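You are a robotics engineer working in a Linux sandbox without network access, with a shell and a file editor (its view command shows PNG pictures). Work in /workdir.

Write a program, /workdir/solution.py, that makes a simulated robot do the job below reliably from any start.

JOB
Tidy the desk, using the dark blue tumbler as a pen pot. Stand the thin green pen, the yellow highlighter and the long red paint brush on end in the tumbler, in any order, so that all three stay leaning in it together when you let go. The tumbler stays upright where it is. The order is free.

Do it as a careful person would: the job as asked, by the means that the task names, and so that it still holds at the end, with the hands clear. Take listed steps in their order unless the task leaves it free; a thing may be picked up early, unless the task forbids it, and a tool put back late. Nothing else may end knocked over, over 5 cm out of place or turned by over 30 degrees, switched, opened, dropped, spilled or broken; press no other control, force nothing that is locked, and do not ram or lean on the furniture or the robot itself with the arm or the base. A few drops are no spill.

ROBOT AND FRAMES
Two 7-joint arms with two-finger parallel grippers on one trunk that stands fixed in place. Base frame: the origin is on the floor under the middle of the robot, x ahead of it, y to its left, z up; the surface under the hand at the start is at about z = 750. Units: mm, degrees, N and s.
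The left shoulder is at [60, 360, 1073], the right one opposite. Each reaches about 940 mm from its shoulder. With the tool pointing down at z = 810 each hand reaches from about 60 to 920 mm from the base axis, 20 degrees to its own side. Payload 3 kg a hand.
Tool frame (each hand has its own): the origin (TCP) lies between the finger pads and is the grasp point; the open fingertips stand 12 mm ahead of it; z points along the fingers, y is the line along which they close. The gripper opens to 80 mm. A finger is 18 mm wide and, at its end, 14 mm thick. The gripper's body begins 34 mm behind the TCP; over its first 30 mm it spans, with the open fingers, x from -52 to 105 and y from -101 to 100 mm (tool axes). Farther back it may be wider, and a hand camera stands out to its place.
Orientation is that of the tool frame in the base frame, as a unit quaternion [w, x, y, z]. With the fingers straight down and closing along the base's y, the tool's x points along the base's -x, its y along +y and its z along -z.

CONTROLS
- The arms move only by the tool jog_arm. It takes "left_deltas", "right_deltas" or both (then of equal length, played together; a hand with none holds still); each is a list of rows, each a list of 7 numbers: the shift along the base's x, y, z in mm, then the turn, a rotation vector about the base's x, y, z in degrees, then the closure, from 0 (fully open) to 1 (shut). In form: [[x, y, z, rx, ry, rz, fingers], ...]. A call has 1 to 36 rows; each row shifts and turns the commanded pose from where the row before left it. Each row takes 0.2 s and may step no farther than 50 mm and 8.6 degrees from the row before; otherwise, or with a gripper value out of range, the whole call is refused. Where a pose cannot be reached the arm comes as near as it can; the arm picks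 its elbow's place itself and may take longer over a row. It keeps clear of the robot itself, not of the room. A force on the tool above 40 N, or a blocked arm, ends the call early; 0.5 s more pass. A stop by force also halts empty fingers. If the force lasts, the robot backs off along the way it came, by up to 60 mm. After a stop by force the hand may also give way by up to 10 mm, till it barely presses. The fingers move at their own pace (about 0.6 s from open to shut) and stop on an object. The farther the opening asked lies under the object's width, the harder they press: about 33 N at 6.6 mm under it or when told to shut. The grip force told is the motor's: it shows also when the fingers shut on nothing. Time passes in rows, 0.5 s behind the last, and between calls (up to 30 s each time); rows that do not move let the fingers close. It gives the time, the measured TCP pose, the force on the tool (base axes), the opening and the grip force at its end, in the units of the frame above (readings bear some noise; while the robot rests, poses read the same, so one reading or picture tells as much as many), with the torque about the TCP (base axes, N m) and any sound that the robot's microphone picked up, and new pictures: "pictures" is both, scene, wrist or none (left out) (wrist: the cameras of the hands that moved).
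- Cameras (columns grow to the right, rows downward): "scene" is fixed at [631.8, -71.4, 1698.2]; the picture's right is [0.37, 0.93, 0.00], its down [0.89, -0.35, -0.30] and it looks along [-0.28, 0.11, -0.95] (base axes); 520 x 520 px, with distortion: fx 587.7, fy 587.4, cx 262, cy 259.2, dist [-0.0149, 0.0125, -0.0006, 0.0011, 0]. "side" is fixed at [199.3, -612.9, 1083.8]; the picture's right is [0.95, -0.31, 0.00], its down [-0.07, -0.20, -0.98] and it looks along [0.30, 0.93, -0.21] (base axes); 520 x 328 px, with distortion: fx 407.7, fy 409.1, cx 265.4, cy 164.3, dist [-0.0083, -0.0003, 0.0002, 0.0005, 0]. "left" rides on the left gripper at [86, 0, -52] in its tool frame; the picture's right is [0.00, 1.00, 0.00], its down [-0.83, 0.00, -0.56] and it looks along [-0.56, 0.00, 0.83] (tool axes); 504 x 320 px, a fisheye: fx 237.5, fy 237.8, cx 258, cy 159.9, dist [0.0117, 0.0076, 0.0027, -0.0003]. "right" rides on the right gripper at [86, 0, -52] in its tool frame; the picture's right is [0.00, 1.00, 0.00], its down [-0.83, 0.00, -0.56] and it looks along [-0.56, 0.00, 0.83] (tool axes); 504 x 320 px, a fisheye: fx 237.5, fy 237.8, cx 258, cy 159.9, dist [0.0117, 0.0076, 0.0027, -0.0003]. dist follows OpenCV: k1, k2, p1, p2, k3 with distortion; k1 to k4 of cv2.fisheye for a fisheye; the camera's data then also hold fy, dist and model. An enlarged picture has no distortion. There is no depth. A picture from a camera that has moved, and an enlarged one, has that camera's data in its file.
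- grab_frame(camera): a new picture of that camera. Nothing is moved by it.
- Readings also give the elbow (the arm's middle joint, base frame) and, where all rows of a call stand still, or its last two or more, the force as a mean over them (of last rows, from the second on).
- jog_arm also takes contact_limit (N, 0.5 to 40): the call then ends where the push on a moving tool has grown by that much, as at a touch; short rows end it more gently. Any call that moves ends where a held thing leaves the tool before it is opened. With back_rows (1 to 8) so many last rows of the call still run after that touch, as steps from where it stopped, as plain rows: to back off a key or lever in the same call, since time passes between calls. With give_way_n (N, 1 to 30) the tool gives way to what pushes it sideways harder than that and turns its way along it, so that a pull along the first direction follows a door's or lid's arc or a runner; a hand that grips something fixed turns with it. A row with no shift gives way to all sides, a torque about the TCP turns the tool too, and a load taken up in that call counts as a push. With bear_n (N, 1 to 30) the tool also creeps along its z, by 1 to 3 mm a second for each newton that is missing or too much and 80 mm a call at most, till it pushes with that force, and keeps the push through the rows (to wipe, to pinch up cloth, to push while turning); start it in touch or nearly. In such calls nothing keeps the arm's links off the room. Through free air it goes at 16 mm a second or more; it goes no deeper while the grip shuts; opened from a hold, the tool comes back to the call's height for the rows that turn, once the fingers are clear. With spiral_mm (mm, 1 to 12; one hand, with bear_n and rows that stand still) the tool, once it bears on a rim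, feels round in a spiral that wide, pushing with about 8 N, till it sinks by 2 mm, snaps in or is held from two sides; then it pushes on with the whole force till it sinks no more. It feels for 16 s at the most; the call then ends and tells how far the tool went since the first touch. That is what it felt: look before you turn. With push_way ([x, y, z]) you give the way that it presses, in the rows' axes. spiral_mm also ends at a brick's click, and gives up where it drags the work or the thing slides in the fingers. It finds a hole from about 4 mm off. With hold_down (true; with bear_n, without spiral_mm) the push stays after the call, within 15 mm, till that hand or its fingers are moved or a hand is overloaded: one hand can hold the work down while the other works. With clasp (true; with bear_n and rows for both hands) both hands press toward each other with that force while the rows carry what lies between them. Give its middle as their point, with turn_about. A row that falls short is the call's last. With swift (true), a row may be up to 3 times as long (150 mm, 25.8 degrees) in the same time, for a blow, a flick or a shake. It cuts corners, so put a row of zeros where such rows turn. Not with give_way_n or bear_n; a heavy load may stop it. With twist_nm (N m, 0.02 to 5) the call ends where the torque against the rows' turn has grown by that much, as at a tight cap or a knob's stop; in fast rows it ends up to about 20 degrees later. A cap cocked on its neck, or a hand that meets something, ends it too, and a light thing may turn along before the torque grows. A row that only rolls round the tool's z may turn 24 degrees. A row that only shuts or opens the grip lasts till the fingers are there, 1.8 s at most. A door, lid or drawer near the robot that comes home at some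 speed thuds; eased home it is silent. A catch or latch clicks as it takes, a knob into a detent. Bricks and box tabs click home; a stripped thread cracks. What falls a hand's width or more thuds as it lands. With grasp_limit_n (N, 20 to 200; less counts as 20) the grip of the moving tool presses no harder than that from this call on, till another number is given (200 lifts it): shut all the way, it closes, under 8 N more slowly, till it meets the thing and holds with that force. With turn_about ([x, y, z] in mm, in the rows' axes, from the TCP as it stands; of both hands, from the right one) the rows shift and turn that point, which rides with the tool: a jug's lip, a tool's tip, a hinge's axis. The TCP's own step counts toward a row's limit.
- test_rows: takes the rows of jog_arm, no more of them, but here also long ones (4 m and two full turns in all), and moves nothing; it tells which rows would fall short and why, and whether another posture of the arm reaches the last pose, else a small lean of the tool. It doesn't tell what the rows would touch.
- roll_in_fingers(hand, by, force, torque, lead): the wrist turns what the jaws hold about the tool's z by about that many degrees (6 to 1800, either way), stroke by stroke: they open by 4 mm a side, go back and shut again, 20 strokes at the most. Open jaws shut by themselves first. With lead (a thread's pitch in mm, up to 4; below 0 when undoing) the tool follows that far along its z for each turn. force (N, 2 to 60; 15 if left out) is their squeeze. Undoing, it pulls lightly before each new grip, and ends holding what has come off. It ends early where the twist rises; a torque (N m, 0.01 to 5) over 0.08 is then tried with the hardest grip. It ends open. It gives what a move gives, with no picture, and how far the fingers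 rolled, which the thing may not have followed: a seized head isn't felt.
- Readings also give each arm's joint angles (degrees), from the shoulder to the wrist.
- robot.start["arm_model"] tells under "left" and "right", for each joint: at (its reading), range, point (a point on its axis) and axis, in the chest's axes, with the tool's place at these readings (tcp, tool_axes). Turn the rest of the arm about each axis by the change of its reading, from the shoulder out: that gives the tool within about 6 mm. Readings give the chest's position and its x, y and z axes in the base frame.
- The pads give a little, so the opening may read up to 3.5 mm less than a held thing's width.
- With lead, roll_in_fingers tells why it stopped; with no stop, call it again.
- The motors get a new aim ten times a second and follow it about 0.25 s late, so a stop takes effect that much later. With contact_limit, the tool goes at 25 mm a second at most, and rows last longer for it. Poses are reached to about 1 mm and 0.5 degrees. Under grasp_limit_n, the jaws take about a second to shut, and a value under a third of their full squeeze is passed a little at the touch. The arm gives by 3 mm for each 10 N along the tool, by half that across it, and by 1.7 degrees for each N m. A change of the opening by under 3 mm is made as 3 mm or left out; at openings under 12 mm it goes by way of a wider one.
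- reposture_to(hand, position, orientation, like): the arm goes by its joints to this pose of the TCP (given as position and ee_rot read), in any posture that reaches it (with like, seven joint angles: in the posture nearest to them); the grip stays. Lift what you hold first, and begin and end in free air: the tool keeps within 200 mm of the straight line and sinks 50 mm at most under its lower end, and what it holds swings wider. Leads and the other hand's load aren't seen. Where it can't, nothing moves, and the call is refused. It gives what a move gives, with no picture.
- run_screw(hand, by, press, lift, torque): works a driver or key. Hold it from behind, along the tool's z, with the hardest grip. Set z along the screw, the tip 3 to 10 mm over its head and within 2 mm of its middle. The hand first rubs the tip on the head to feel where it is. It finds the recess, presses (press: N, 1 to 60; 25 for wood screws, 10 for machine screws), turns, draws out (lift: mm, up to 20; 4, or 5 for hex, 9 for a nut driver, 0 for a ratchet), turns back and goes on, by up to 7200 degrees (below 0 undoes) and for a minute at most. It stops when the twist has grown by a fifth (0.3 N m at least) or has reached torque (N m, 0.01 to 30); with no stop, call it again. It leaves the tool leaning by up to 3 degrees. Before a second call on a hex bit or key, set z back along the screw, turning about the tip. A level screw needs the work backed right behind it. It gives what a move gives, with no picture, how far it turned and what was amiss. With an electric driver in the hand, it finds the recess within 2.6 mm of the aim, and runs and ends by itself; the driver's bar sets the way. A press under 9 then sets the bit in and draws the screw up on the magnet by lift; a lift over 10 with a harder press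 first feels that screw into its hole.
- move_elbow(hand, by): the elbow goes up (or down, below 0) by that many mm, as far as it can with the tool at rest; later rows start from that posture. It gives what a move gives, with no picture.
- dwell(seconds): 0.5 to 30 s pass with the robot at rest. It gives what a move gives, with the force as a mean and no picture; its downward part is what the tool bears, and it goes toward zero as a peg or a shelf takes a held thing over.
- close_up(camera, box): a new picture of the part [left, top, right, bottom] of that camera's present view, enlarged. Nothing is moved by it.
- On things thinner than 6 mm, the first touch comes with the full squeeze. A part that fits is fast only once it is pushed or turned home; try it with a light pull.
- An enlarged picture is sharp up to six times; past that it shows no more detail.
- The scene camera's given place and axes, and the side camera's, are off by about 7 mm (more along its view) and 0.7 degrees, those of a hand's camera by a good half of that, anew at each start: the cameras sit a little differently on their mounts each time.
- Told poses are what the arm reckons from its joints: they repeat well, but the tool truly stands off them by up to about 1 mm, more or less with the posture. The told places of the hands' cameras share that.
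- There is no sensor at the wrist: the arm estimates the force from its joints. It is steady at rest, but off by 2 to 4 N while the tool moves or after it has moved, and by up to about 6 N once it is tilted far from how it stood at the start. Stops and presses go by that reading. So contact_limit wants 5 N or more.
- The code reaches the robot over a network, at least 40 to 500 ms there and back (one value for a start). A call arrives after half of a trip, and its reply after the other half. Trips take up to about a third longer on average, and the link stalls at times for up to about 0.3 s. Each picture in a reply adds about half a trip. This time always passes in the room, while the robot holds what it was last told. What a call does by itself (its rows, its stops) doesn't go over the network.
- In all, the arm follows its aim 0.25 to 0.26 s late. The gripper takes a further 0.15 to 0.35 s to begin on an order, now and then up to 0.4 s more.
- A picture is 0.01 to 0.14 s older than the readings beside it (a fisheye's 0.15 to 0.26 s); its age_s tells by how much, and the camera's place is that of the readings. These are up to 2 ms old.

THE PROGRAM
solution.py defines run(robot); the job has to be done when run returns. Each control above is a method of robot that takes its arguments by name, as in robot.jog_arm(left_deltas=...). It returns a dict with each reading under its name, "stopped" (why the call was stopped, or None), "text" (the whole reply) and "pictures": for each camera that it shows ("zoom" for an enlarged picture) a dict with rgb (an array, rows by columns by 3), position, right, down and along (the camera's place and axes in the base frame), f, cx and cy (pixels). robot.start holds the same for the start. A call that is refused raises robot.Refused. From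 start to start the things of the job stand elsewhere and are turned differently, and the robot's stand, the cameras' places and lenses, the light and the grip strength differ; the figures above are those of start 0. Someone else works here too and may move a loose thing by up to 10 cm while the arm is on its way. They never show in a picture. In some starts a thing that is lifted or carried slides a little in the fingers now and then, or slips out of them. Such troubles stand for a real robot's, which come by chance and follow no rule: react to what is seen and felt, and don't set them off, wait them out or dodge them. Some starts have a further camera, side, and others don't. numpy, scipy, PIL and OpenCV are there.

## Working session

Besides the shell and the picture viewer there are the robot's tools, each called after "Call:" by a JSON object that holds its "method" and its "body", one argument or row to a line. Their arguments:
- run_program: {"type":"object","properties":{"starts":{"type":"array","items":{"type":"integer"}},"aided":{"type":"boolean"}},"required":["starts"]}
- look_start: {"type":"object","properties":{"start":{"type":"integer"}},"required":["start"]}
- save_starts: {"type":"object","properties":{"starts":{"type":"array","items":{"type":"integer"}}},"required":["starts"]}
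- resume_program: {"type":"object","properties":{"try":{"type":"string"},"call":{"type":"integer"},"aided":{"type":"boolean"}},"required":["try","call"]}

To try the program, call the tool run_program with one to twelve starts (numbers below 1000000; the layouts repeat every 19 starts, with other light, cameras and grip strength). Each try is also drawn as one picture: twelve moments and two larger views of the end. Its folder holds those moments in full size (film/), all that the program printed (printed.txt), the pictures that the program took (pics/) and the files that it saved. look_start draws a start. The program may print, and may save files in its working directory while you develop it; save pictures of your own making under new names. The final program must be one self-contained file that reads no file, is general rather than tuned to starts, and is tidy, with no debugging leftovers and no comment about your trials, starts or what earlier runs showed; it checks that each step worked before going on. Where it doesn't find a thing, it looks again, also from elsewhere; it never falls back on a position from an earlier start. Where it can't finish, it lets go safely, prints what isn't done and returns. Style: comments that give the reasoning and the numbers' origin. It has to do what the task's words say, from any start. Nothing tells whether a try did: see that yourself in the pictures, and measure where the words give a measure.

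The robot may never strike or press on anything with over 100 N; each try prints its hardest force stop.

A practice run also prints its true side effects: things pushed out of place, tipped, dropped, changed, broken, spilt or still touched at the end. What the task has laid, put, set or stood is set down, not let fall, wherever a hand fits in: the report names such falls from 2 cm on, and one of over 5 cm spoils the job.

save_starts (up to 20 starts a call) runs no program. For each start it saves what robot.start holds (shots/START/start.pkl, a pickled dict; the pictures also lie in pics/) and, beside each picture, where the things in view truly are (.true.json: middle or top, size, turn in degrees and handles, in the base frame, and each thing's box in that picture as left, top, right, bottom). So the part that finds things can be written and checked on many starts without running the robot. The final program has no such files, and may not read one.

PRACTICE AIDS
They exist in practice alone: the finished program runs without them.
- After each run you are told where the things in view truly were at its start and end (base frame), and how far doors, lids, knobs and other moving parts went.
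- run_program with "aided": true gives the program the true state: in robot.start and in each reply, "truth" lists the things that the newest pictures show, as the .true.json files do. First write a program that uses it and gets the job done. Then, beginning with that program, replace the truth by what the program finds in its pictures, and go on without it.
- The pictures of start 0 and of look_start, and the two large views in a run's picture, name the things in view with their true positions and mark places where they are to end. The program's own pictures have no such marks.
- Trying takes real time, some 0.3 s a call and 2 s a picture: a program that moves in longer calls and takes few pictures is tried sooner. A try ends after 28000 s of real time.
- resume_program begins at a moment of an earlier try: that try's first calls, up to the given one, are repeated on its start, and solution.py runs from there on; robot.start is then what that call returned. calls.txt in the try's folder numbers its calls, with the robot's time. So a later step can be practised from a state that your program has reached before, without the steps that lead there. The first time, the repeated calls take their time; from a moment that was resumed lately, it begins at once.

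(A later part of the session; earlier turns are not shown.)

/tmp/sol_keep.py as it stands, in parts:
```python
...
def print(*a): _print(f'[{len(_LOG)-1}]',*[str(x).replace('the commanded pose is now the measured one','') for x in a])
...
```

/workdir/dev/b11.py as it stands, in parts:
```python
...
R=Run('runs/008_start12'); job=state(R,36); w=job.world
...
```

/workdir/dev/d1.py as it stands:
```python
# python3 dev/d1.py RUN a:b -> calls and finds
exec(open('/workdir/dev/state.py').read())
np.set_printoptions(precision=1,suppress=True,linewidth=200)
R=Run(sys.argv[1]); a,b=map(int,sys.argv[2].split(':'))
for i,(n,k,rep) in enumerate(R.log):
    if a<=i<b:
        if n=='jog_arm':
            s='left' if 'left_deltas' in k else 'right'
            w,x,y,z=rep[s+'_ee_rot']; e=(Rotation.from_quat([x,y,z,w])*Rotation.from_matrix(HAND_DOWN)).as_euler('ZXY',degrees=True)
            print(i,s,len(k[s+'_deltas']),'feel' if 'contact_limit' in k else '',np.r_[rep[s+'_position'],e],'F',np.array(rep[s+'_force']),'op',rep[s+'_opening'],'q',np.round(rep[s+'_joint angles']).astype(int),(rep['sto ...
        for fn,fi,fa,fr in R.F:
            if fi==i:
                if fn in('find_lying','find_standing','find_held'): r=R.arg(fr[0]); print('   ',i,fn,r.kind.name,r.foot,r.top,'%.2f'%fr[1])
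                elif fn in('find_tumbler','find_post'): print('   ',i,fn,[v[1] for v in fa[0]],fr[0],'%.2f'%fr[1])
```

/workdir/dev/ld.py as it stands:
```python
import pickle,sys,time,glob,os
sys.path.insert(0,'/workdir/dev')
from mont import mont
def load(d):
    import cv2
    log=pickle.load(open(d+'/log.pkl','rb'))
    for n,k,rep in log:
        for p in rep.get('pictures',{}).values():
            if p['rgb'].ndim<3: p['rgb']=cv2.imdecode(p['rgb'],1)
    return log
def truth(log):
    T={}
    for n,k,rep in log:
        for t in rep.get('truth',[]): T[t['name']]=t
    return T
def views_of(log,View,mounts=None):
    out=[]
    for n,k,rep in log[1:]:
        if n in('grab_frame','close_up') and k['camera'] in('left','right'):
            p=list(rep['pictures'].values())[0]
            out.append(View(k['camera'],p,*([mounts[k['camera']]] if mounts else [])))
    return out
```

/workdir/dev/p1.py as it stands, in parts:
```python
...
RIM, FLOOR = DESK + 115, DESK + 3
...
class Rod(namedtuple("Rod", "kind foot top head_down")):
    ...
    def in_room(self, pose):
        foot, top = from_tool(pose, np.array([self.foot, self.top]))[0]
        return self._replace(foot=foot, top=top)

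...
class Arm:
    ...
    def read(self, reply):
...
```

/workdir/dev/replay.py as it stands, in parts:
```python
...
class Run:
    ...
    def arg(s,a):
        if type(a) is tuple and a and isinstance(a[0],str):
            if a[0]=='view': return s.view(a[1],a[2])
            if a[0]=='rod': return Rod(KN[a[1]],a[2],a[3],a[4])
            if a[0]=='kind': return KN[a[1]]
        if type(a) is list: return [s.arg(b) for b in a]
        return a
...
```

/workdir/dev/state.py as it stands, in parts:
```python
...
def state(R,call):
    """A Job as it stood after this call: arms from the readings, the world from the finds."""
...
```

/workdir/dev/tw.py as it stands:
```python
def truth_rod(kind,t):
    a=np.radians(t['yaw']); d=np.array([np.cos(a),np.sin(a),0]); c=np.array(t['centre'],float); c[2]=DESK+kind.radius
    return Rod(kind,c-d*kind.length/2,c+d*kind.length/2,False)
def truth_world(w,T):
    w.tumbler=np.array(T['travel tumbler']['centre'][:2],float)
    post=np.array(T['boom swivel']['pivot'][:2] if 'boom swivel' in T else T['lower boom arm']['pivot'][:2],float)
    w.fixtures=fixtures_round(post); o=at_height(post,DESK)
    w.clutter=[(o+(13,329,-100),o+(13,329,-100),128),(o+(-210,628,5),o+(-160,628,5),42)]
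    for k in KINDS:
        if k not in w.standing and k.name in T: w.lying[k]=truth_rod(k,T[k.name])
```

```bash
cd /workdir; export OMP_NUM_THREADS=1; sed -n 1,60p dev/p3.py; python3 dev/d1.py runs/015_start1913 40:135 | cut -c1-190
```

```text
# ---------------------------------------------------------------- planning

YAW_MIDDLE = {"left": -42, "right": 72}  # the yaw at which the last joint is mid-range, over the desk
# With the rod upright the hand leans back. At these yaws it leans to its own side, where the wrist is well bent.
YAW_UPRIGHT = {"left": -72, "right": 72}
TILT, BACK_TILT = 40, -24  # of the hand at the pinch; past these its body or its camera would brush things on the desk
HUB_X = 430.0          # over the desk, between its near edge and the boom
HOVER = 110.0          # over the pinch: the fingertips are level with the rim and the camera sees the whole rod
ENTRY = 40.0           # of the foot over the rim when the hold is measured: clear of the pen's top, 27 over it
DIP = 8.0              # of the foot under the rim when the entry is checked: too little to tip the tumbler over
PICK_PLAY, RELEASE_PLAY = 16.0, 7.0  # how much wider than the rod the jaws stand

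# A pinch is `reach` from the foot, with the hand leaning toward the top by `tilt` and turned off square by `skew`.
Pinch = namedtuple("Pinch", "head_down reach tilt skew cost")
Grasp = namedtuple("Grasp", "pinch pose held opening cost")
# `entry`, `dipped`, `on_line` and `pose` (at the floor) are the poses on the way down; `way` points up the rod.
Insertion = namedtuple("Insertion", "entry dipped on_line pose way cost")
Route = namedtuple("Route", "waypoints end")  # `end` is a planner for the arm as it will stand there
Pick = namedtuple("Pick", "planner grasp waypoints")


def placed(poses, balls):
    """Balls of the tool frame at each of the poses."""
    centres = from_tool(poses, balls[:, :3])
    return np.concatenate([centres, np.broadcast_to(balls[:, 3:], centres.shape[:2] + (1,))], axis=-1)


def lowest(balls):
    return (balls[..., 2] - balls[..., 3]).min(axis=-1)


def standing_pinches(kind, tilts=(TILT, 30, 20)):
    """The pinches from which a turn of the wrist stands the rod up."""
    return [Pinch(head_down, reach, tilt, 0, cost + 0.5 * (TILT - tilt))
            for (head_down, reach, cost), tilt in itertools.product(kind.holds, tilts)]


def shifting_pinches(kind):
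    """The pinches that will do for laying the rod elsewhere. Best is an upright hand, square on the middle.

    Beside the tumbler only an end can be had, with the hand leaning outward and its camera on the far side."""
    middle = kind.length / 2
    places = list(itertools.product(np.linspace(middle, kind.length - 12, 4), (0, 20, TILT)))
    places += list(itertools.product(np.linspace(10, middle, 4), (BACK_TILT,)))
    return [Pinch(head_down, reach, tilt, skew, 0.2 * abs(reach - middle) + 0.2 * max(tilt, -2 * tilt) + 0.7 * abs(skew))
            for head_down, (reach, tilt), skew in itertools.product((False, True), places, (0, -15, 15, -30, 30, -45, 45))]


def squared(rod, pose):
    """The lying rod once the jaws at `pose` have centred it and turned it square."""
    way = level_way(pose[3])
    foot = at_height(pose[:2], rod.foot[2]) - (pose[:3] - rod.foot) @ rod.way * way
    return rod._replace(foot=foot, top=foot + rod.kind.length * way)


def grasp_at(rod, pinch, near_yaw):
    """The grasp of a lying rod with the fingertips on the desk."""
    rod, (tilt, skew) = rod.with_foot(pinch.head_down), np.radians([pinch.tilt, pinch.skew])
    40 find_tumbler [38, 40] [416.4  88.6] 0.54
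41 left 6  [ 414.9  384.4 1084.6  -89.8    0.2  -29.3] F [-2.  -0.6 -0.3] op 80.0 q [   1  -32  -17  148   21   70 -111] 
44 right 6  [ 415.1 -279.7 1084.4   89.8   -0.3  -33.4] F [ 0.2 -0.4  0. ] op 80.0 q [  17  -36  -17  153   27   62 -100] 
    46 find_tumbler [43, 46] [416.6  85.1] 0.66
    46 find_lying highlighter [ 643.1 -146.6  758.5] [587.2 -38.1 758.5] 0.91
    46 find_lying pen [ 310.2 -142.5  755. ] [414.  -45.6 755. ] 0.73
    46 find_lying paint brush [306.  172.9 756. ] [489.  171.3 756. ] 0.57
51 right 1  [ 415.2 -279.8 1084.3   89.7   -0.2  -33.4] F [ 0.4 -0.8 -0.2] op 33.5 q [  17  -36  -17  153   27   62 -100] 
52 right 14  [593.  -48.  875.2 117.4   0.1  40. ] F [1.1 0.3 1. ] op 33.5 q [ 36  33   4 104 -47  64 -48] 
    54 find_lying highlighter [ 643.6 -145.2  758.5] [586.8 -37.3 758.5] 0.88
55 right 1  [592.8 -48.4 875.  117.5  -0.1  39.9] F [ 1.1 -0.1  0.7] op 33.5 q [ 36  33   4 104 -47  63 -48] 
56 right 18 feel [593.2 -48.6 787.8 117.7   0.2  40.2] F [ 3.1 -0.4  1.5] op 33.5 q [ 37  43   2 101 -50  58 -43] 
    58 find_lying highlighter [ 644.2 -145.3  758.5] [586.  -38.1 758.5] 0.85
59 right 1  [591.4 -48.4 788.9 118.8   0.2  40.1] F [ 3.1 -0.3  1.2] op 33.5 q [ 37  42   2 102 -51  58 -43] 
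60 right 3 feel [591.5 -48.5 774.2 118.5  -0.2  39.9] F [3.8 1.4 0.6] op 33.5 q [ 37  44   2 101 -52  56 -42] 
61 right 18 feel [591.4 -48.2 765.1 118.6  -0.1  40. ] F [3.9 0.2 1.2] op 33.5 q [ 37  45   2 100 -52  56 -42] stopped in row 16 (right hand): the force on the t
62 right 1  [591.5 -48.3 766.1 118.6  -0.1  40. ] F [4.  0.6 0.7] op 33.5 q [ 37  45   2 101 -52  56 -42] 
    64 find_lying highlighter [ 643.8 -145.1  758.5] [586.5 -37.4 758.5] 0.86
65 right 1  [591.5 -48.4 766.  118.6  -0.1  40. ] F [4.2 0.5 0.7] op 15.8 q [ 37  45   2 101 -52  56 -42] 
66 right 4  [591.2 -48.9 875.1 118.6  -0.1  40. ] F [ 0.6 -0.7  0. ] op 15.8 q [ 36  32   4 105 -48  63 -48] 
    70 find_tumbler [68] [416.8  86.4] 0.63
    70 find_tumbler [70] [494.5  -4. ] 0.01
72 right 13  [ 408.3  100.7 1013.9  119.9    0.2  -36.7] F [-1.7 -0.9 -0.9] op 15.8 q [  12    7   34  124   44   48 -104] 
    76 find_held highlighter [80.4  0.  82.1] [-10.4   0.    0.7] 1.33
    76 find_tumbler [74] [416.2  86.4] 0.65
    76 find_tumbler [76] [402.6 201.2] 0.14
78 right 11  [ 423.    96.2 1019.    60.1   -0.1  -38. ] F [ 3.3  1.3 -0.4] op 15.8 q [ 21   2  36 139  40   2 -43] 
    82 find_held highlighter [80.4  0.  82.1] [-10.4   0.    0.7] 1.27
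    82 find_tumbler [80] [416.5  86.4] 0.64
    82 find_tumbler [82] [515.6 161.1] 0.17
83 right 10 feel [422.2  96.4 971.4  60.3  -0.1 -38.1] F [ 0.2 -1.1  0.7] op 15.8 q [ 16  11  43 138  48  -6 -54] 
    87 find_held highlighter [79.8  0.  77.7] [-13.1   0.   -1.3] 1.40
    87 find_tumbler [85] [416.9  86.4] 0.57
    87 find_tumbler [87] [498.2 130. ] 0.35
88 right 2  [ 423.3   95.5 1018.8   59.8    0.4  -38. ] F [ 0.7 -1.2 -1.1] op 15.8 q [ 20   2  36 139  41   2 -44] 
90 right 5  [ 409.5  101.5 1015.4   83.9   -4.7  -37.7] F [ 0.2 -0.5 -1.3] op 15.8 q [ 17   1  38 135  59  15 -84] 
    94 find_held highlighter [80.   0.  83.2] [-10.1   0.    0.9] 1.33
    94 find_tumbler [92] [416.1  86.8] 0.64
    94 find_tumbler [94] [381.4 190.4] 0.11
96 right 5  [ 423.    96.6 1020.2   60.    -0.2  -37.6] F [ 0.8 -1.6  0.1] op 15.8 q [ 20   2  36 139  37   2 -40] 
    100 find_held highlighter [81.3  0.  84.6] [-8.2  0.   1.6] 1.27
    100 find_tumbler [98] [416.6  86.5] 0.63
    100 find_tumbler [100] [517.  161.8] 0.16
101 right 10 feel [423.6  96.4 972.   60.    0.3 -37.8] F [ 1.1  0.2 -1. ] op 15.8 q [ 16  10  42 139  44  -6 -50] 
    105 find_held highlighter [80.7  0.  76.7] [-13.2   0.   -1.2] 1.40
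    105 find_tumbler [103] [416.4  87. ] 0.54
    105 find_tumbler [105] [498.6 129.1] 0.34
106 right 2  [ 423.5   95.6 1018.9   59.9   -0.   -37.2] F [ 0.  -1.7 -0.7] op 15.8 q [ 21   2  35 139  35   3 -39] 
108 right 5  [ 408.7  101.8 1015.3   83.9   -4.9  -38.6] F [ 1.5 -1.1 -0.6] op 15.8 q [ 18   1  38 135  62  15 -87] 
    112 find_held highlighter [79.9  0.  82.3] [-12.4   0.    2.5] 1.31
    112 find_tumbler [110] [415.9  86.8] 0.63
    112 find_tumbler [112] [487.2 195.9] 0.17
114 right 2  [ 427.5   94.7 1019.1   84.2    5.1  -38.8] F [0.1 0.1 0.4] op 15.8 q [ 15   2  34 132  59  28 -82] 
    118 find_held highlighter [81.2  0.  85.3] [-10.5   0.    4.8] 1.34
    118 find_tumbler [116] [416.2  85.6] 0.64
    118 find_tumbler [118] [363.1 187.6] 0.20
119 right 10 feel [427.1  94.9 971.   84.1   4.6 -38.5] F [-0.3 -1.6 -0.7] op 15.8 q [ 20   8  31 132  64  22 -90] 
    123 find_held highlighter [80.4  0.  76.9] [-15.    0.    0.8] 1.45
    123 find_tumbler [121] [415.5  88. ] 0.57
    123 find_tumbler [123] [469.5 165.8] 0.29
124 right 2  [ 427.1   93.9 1018.    84.3    4.3  -38.9] F [ 0.8 -1.3 -1.8] op 15.8 q [ 19   2  30 132  59  27 -83] 
126 right 3  [ 410.8   99.9 1015.8   95.4   -1.6  -39.1] F [ 1.9 -1.3 -0.8] op 15.8 q [ 20   2  31 132  60  29 -95] 
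    130 find_held highlighter [80.4  0.  82.2] [-12.1   0.    2.7] 1.33
    130 find_tumbler [128] [416.9  85.9] 0.64
    130 find_tumbler [130] [455.2 207.8] 0.15
131 right 1  [ 411.2   99.7 1015.9   95.8   -1.6  -39.2] F [ 1.2 -1.  -1. ] op 15.8 q [ 20   2  31 132  60  29 -96] 
133 right 9  [ 411.5   99.  1066.3  145.8   -1.9  -39.1] F [ 1.2 -2.1 -0.9] op 15.8 q [  15   11   28  110   35   72 -118] 
134 right 20  [536.3  69.6 880.2  59.9  -0.2  39.8] F [ 2.5 -1.3 -0.2] op 15.8 q [ 43  59   5  53 -13 107 -12] 
```

```bash
cd /workdir; export OMP_NUM_THREADS=1; cat dev/state.py; cat dev/show.py; python3 dev/show.py runs/015_start1913 4 80 82 85 87 98 100 103 105
```

```text
exec(open('/workdir/dev/replay.py').read())
exec(open('/workdir/dev/tw.py').read())
class Fake:
    def __init__(s,start): s.start=start
def state(R,call):
    """A Job as it stood after this call: arms from the readings, the world from the finds."""
    job=Job(Fake(R.log[0][2])); w=job.world
    for i,(n,k,rep) in enumerate(R.log[:call+1]):
        if 'left_position' in rep:
            for a in job.arms:
                if n=='jog_arm' and a.side+'_deltas' in k and not rep['stopped']:
                    D=np.array(k[a.side+'_deltas']); p=a.pose.copy(); r=Rotation.from_matrix(tool_axes(p))
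                    for row in D:
                        r=Rotation.from_rotvec(row[3:6],degrees=True)*r
                        p[3]=wound_near((r*Rotation.from_matrix(HAND_DOWN)).as_euler('ZXY',degrees=True)[0],p[3])
                    a.pose[3]=p[3]; a.closure=D[-1,6]
                a.read(rep)
                if i<=2: a.home_joints=a.joints
    for n,i,a,r in R.F:
        if i>call: break
        if n=='find_post': w.post=r[0]; w.fixtures=fixtures_round(w.post)
        if n=='find_tumbler' and len(a[0])>1: w.tumbler=r[0]
        if n=='find_clutter': w.clutter=[tuple(c) for c in r]
        if n=='find_lying' and r[1]>SURE_LYING: q=R.arg(r[0]); w.lying[q.kind]=q; w.standing.pop(q.kind,None)
        if n=='find_standing' and r[1]>SURE_STANDING: q=R.arg(r[0]); w.standing[q.kind]=q; w.lying.pop(q.kind,None)
    return job
def why(p,joints,waypoints):
    poses=steps(waypoints); arm=p.arm; q=joints; tr=[]
    for j,pose in enumerate(poses):
        t=arm.after([pose],q).follow(pose[None])
        if t is None: return f'kin@{j}/{len(poses)} q={np.degrees(q).round()}'
        q=t[0]; tr.append(q)
    links=np.array([arm.link_balls(q) for q in tr]); g=p.world.gap(links)
    if g.min()<10: return f'links-world {g.min():.0f}@{g.argmin()}/{len(poses)}'
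    if lowest(links).min()<DESK+25: return 'links low'
    hand=placed(poses,arm.hand(80))
    for nm,b,c in(('links',links,p.other.capsules()),('hand',hand,p.other.capsules()+[arm.column()])):
        for ci,cc in enumerate(c):
            g=capsule_gap(b,[cc])
            if g.min()<0: return f'{nm}-arm[{ci}] {g.min():.0f}@{g.argmin()}/{len(poses)}'
    return 'ok'
# python3 dev/show.py RUNDIR COLS [call indexes | a:b]  -> m.png of the pictures taken in those calls
exec(open('/workdir/dev/ld.py').read())
log=load(sys.argv[1]); cols=int(sys.argv[2]); sel=[]
for a in sys.argv[3:]:
    sel+=list(range(*map(int,a.split(':')))) if ':' in a else [int(a)]
ims=[];lab=[]
for i,(n,k,rep) in enumerate(log):
    if i and (not sel or i in sel):
        for c,p in rep.get('pictures',{}).items(): ims.append(p['rgb'][...,::-1].copy()); lab.append(f"{i} {k.get('camera',c)} t={rep.get('time_s')}")
mont(ims,cols,'/workdir/m.png',lab); print(len(ims))
8
```

View /workdir/m.png

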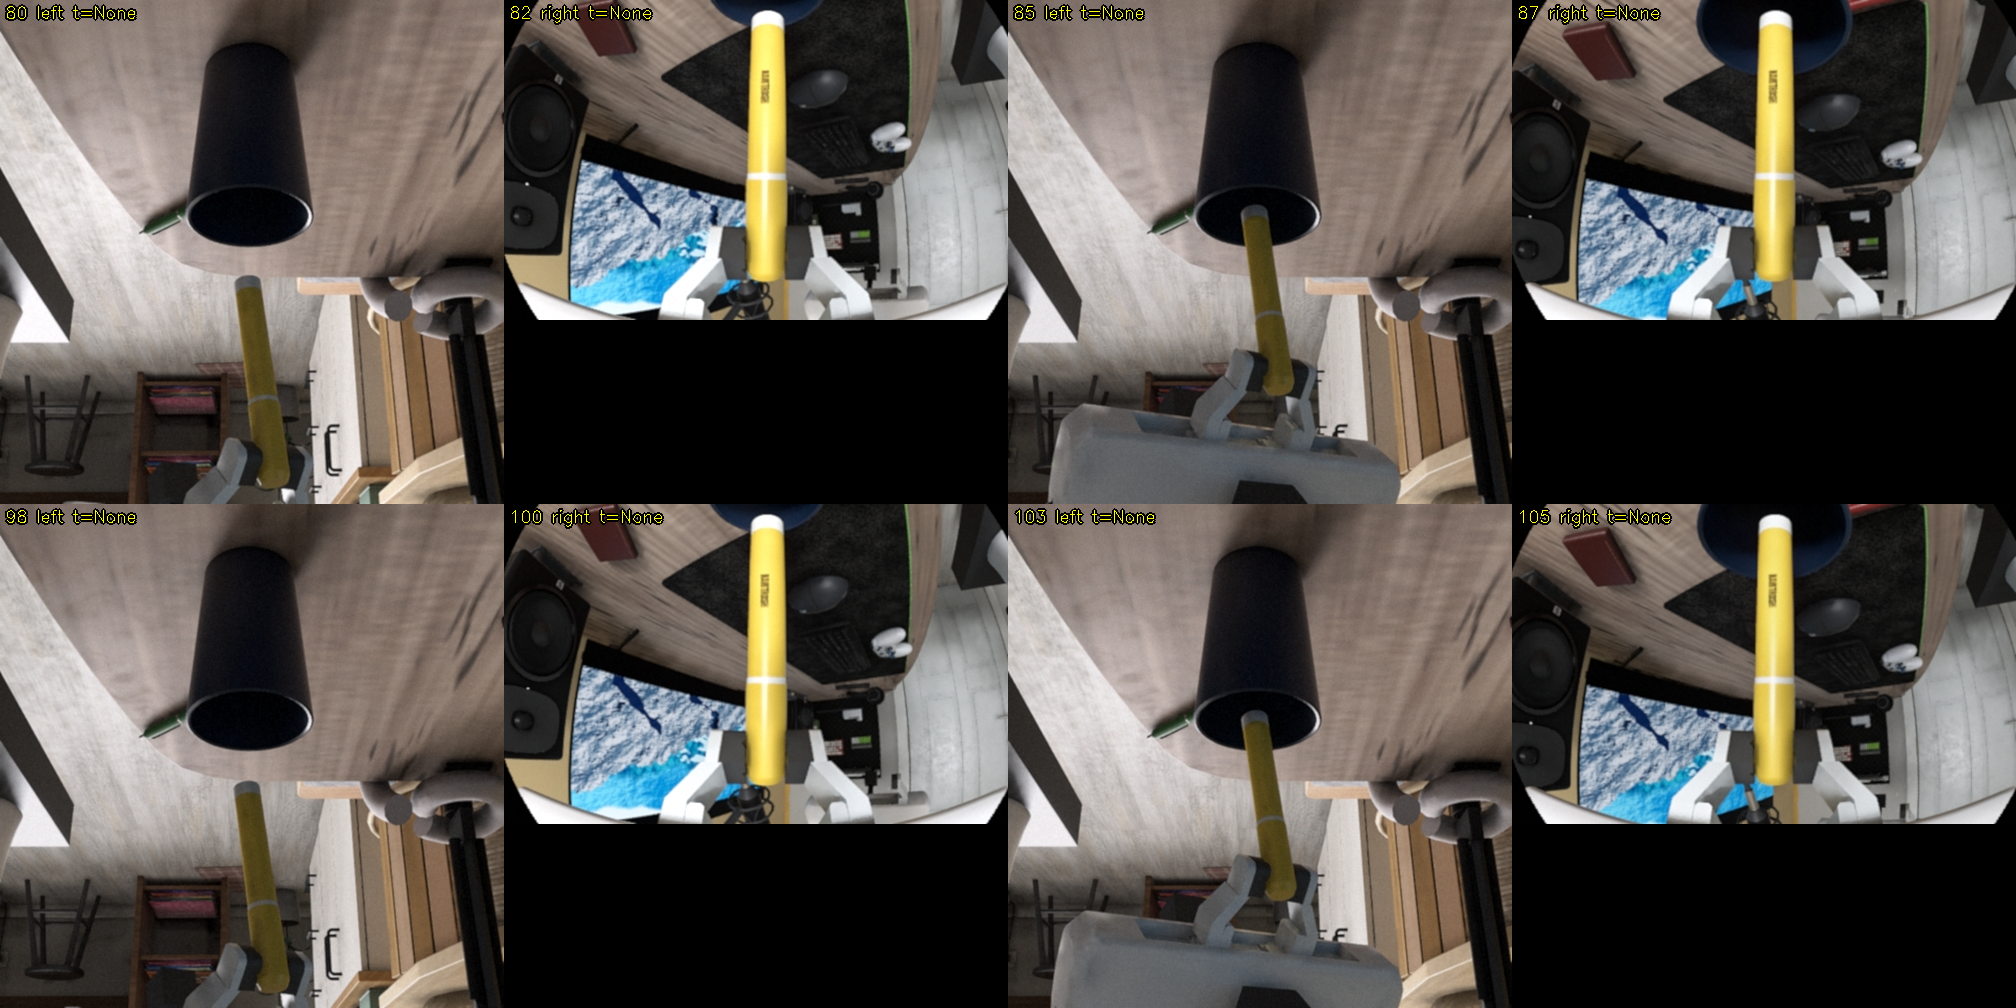

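```bash
cd /workdir; export OMP_NUM_THREADS=1; cat dev/replay.py; cat > dev/d7.py <<'E'
exec(open('/workdir/dev/state.py').read())
np.set_printoptions(precision=1,suppress=True,linewidth=200)
import glob
for d in sorted(glob.glob('/workdir/runs/01[135]_*')):
    try: R=Run(d)
    except Exception as e: print(d,e); continue
    out=[]
    for fn,fi,fa,fr in R.F:
        if fn=='find_held':
            pose=np.array(fa[1]); b=R.arg(fa[2]); r=R.arg(fr[0])
            z=b.in_room(pose).foot[2]
            d_=np.linalg.norm(r.foot-b.foot)
            out.append(f"{b.kind.name[:2]}{'D' if z<RIM else 'E'}{d_:.0f}")
    print(d[-13:],' '.join(out))
E
python3 dev/d7.py
```

```text
# replays recorded finder calls with the current source
exec(open('/workdir/dev/ld.py').read())
for _f in ('p1','p2','p2b','p3','p4'): exec(open(f'/workdir/dev/{_f}.py').read())
np.set_printoptions(precision=1,suppress=True,linewidth=200)
KN={k.name:k for k in KINDS}
class Run:
    def __init__(s,d):
        s.d=d; s.log=load(d); s.F=pickle.load(open(d+'/finds.pkl','rb'))
        s.mounts=next((r for n,i,a,r in s.F if n=='calibrate'),None); s.cache={}
        s.TT=[]; o={}
        for n,k,rep in s.log:
            o=dict(o)
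            for t in rep.get('truth',[]): o[t['name']]=t
            s.TT.append(o)
    def view(s,call,hid=None):
        if call not in s.cache:
            n,k,rep=s.log[call]; p=list(rep['pictures'].values())[0]
            v=View(k['camera'],p,s.mounts[k['camera']])
            if hid is not None: v.hidden=np.unpackbits(hid)[:v.hidden.size].reshape(v.hidden.shape)
            s.cache[call]=v
        return s.cache[call]
    def arg(s,a):
        if type(a) is tuple and a and isinstance(a[0],str):
            if a[0]=='view': return s.view(a[1],a[2])
            if a[0]=='rod': return Rod(KN[a[1]],a[2],a[3],a[4])
            if a[0]=='kind': return KN[a[1]]
        if type(a) is list: return [s.arg(b) for b in a]
        return a
    def calls(s,name):
        for n,i,a,r in s.F:
            if n==name: yield i,s.arg(a),s.arg(r),s.TT[i]
s/011_start14 hiE0 hiD0 peE2 peD2 paE2 paD2
s/011_start15 hiE2 hiD2 peE2 peD1 paE2 paD1
s/011_start21 hiE0 hiD0 peE2 peD1 paE2 paD0
s/011_start25 hiE7 hiE0 hiD7 hiE6 hiE1 hiD5 hiE4 hiE0 hiD4 peE4 peE0 peD1 paE7 paE3 paD3
s/011_start35 hiE0 hiD4 peE1 peD2 paE1 paD1
s/011_start36 hiE1 hiD1 peE1 peD2 paE0 paD2
013_start1900 hiE1 hiD2 peE3 peD2 paE2 paD2
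013_start1901 hiE3 hiD3 peE1 peD4 paE5 paE0 paD1
013_start1903 hiE1 hiD2
013_start1904 hiE7 hiE0 hiD6 hiE1 hiD0 peE10 peE4 peD4 paE1 paD3
013_start1905 hiE1 hiD2 peE3 peD1 paE1 paD1
013_start1907 hiE30 hiE0 hiD0 peE11 peE2 peD2 paE4 paD4
013_start1908 hiE2 hiD2 peE2 peD2 paE2 paD2
013_start1909 hiE3 hiD6 hiE1 hiD0 peE2 peD2 paE2 paD4
015_start1910 hiE3 hiD2 peE12 peE4 peD4 paE2 paE3 paD2
015_start1911 hiE2 hiD4 hiE0 hiD0 peE3 peD2 paE1 paD0
015_start1912 hiE1 hiD2 peE2 peD2 paE2 paD5 paE1 paD3
015_start1913 hiE6 hiE0 hiD4 hiE6 hiE2 hiD7 hiE6 hiE3 hiD5 hiE5 hiE2 hiD2 peE4 peE1 peD2 paE2 paD2
015_start1917 hiE8 hiE0 hiD0 peE1 peD1 paE21 paE0 paD0
015_start1918 hiE5 hiE3 hiD3 peE2 peD15 peE0 peD2 paE4 paE2 paD2
015_start1922 hiE10 hiE0 hiD1 peE3 peD4 paE10 paE0 paD0
```

```bash
cd /workdir; ls runs/015_start1917 runs/015_start1917/film; cat runs/015_start1917/printed.txt; awk 'length>120' solution.py | wc -l; awk 'length>125' solution.py | wc -l; python3 -m pyflakes --version; python3 -m pycodestyle --version; python3 -m black --version
```

```text
runs/015_start1917:
calls.txt
film
film.png
finds.pkl
log.pkl
pics
printed.txt
solution.py

runs/015_start1917/film:
00_0s.png
01_27s.png
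02_55s.png
03_82s.png
04_112s.png
05_144s.png
06_193s.png
07_243s.png
08_307s.png
09_387s.png
10_508s.png
11_603s.png
[122] shifting pen [446.  -2.] 141
[133] Fetching the pen: the pen is not where it was seen
[232] Fetching the paint brush: stopped in row 4 (right hand): the held thing left the tool; 
[278]    [278 t=473.3] heard: thud
[278] Fetching the paint brush: stopped in row 3 (right hand): the held thing left the tool; 
[366] Done: all three stand in the tumbler.
cpu 98.1
21
8
python3.13: No module named pyflakes
python3.13: No module named pycodestyle
python3.13: No module named black
```

View /workdir/runs/015_start1917/film.png

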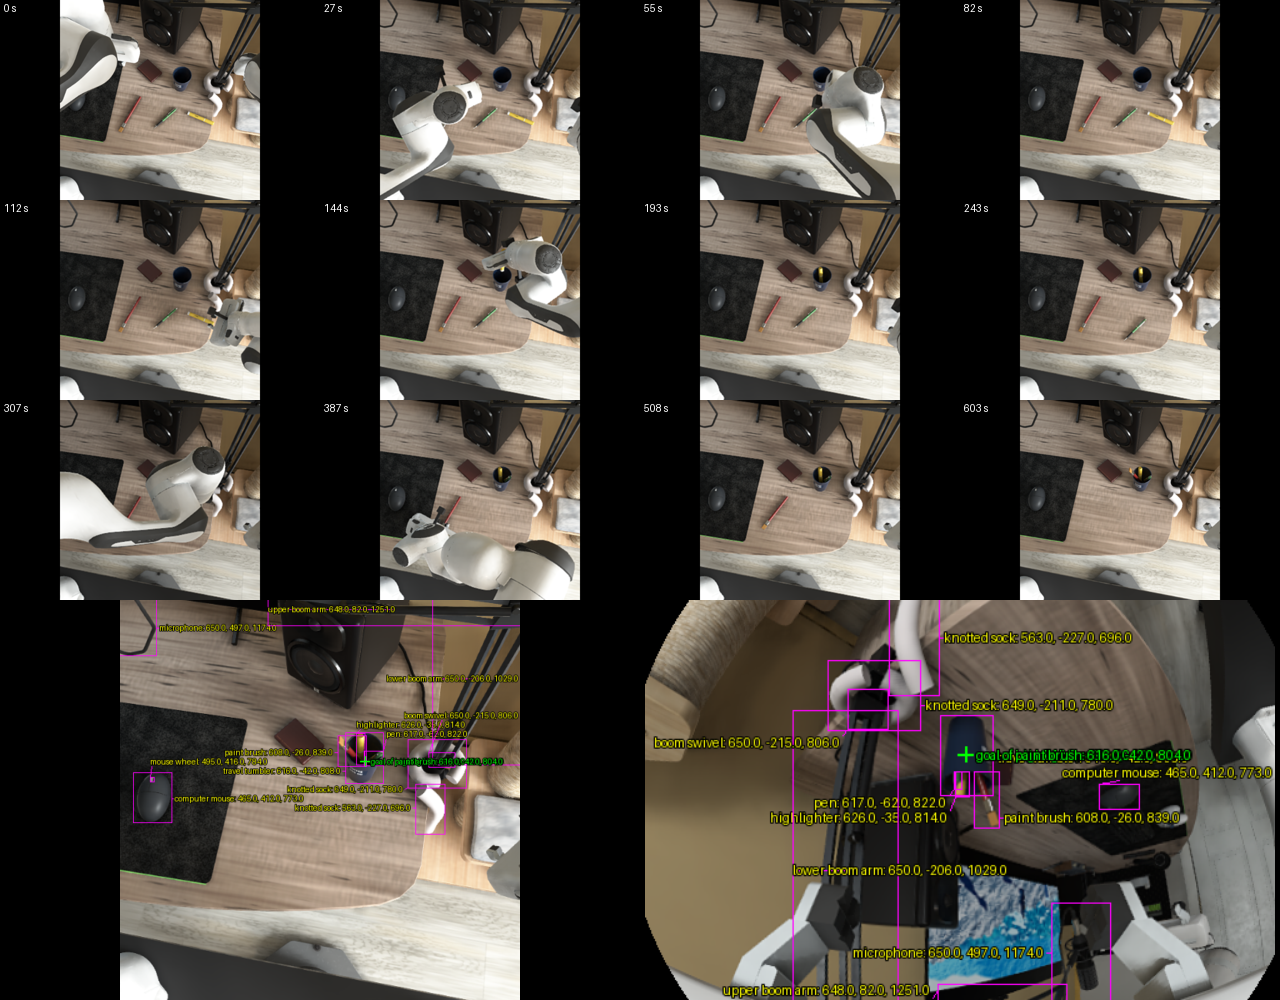

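```bash
cd /workdir; rm -rf dev/old3; mkdir dev/old3; cp dev/p*.py dev/old3/; for f in dev/p1.py dev/p2.py dev/p2b.py dev/p3.py dev/p4.py; do awk -v f=$f 'length>120{print f":"NR": "$0}' $f; done
python3 - <<'E'
import ast,re,collections
src=''.join(open(f'/workdir/dev/{p}.py').read() for p in ('p1','p2','p2b','p3','p4'))
t=ast.parse(src)
names=collections.Counter(re.findall(r'[A-Za-z_]\w*',re.sub(r'(?s)""".*?"""','',re.sub(r'#.*','',src))))
print([n for n,c in names.items() if c==1 and (n.isupper() or re.search(r'def '+n+r'\b',src) or re.search(r'\b'+n+r' = ',src))])
E
```

```text
dev/p1.py:42: HIGHLIGHTER = Kind("highlighter", 122, 8.5, ((7, 122, "yellow", 1), (0, 7, "white", 0.3)), ((True, 110, 0), (False, 110, 0)))
dev/p1.py:44: BRUSH = Kind("paint brush", 183, 6.0, ((0, 140, "red", 1), (160, 183, "yellow", 0.3)), ((False, 130, 0), (False, 150, 8)))
dev/p2.py:14:         self.centre = np.array([picture["cx"], picture["cy"]]) - 0.5 * self.fisheye  # told from the first pixel's corner
dev/p2.py:35:         """A copy for seeking things on the desk. It hides the tumbler's contents, and the mat's hem: that is green too."""
dev/p2.py:133:         matches = [(a, b, grain_matches(grains[a], grains[b], reach)) for a, b in itertools.combinations(range(len(used)), 2)]
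dev/p2b.py:56:         contrast = np.minimum(band_contrast(view, tone, tails[:, None] + along[..., None] * ways[:, None], ways, kind.radius), 1)
dev/p2b.py:142:         graze = np.arccos(np.clip((BASE_RADIUS + flare * (view.origin[2] - DESK)) / np.linalg.norm(toward, axis=1), -1, 1))[:, None]
dev/p2b.py:150:         normals *= np.sign(np.sum(normals * (points - at_height(centres, (RIM + DESK) / 2)[:, None]), axis=-1, keepdims=True))
dev/p2b.py:153:             contrast = contrast + weight * (view.tone(tone, points - offset * normals) - view.tone(tone, points + offset * normals))
dev/p3.py:47:     return [Pinch(head_down, reach, tilt, skew, 0.2 * abs(reach - middle) + 0.2 * max(tilt, -2 * tilt) + 0.7 * abs(skew))
dev/p3.py:48:             for head_down, (reach, tilt), skew in itertools.product((False, True), places, (0, -15, 15, -30, 30, -45, 45))]
dev/p3.py:61:     depth = 12 * np.cos(tilt) + 9 * abs(np.sin(tilt))  # the pads' lowest corner is 12 ahead of the TCP and 9 to the side
dev/p3.py:195:             inside = min(cv2.pointPolygonTest(np.float32(DESK_END), end[:2] - post, True) for end in (rod.foot, rod.top))
dev/p3.py:263:                 entry, dipped = (shifted(poses[i], at_height(mouth, RIM + height) - feet[i]) for height in (ENTRY, -DIP))
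dev/p4.py:6: LOOKOUTS = {"left": ((400, 210, OVERHEAD, 0, 0, 5), (430, 120, OVERHEAD, -150, 0, 25), (420, 160, OVERHEAD, -90, 0, -15)),
dev/p4.py:7:             "right": ((400, -110, OVERHEAD, 0, 0, 5), (430, -20, OVERHEAD, 150, 0, 25), (420, -60, OVERHEAD, 90, 0, -15))}
dev/p4.py:186:         """From the hover pose: go down on the rod, looking at each stage since it may be moved, pinch it and lift it."""
dev/p4.py:259:         """Lay the held rod on a clear spot of the desk, from where it can be pinched anew, or else back where it was."""
dev/p4.py:346:     print(f"Not done; not seen standing in the tumbler: {', '.join(missing)}" if missing else "Done: all three stand in the tumbler.")
['MORPH_CLOSE', 'INTER_LINEAR', 'TM_CCOEFF_NORMED', 'MORPH_OPEN', 'MORPH_ELLIPSE', 'RETR_EXTERNAL', 'CHAIN_APPROX_SIMPLE', 'run']
```

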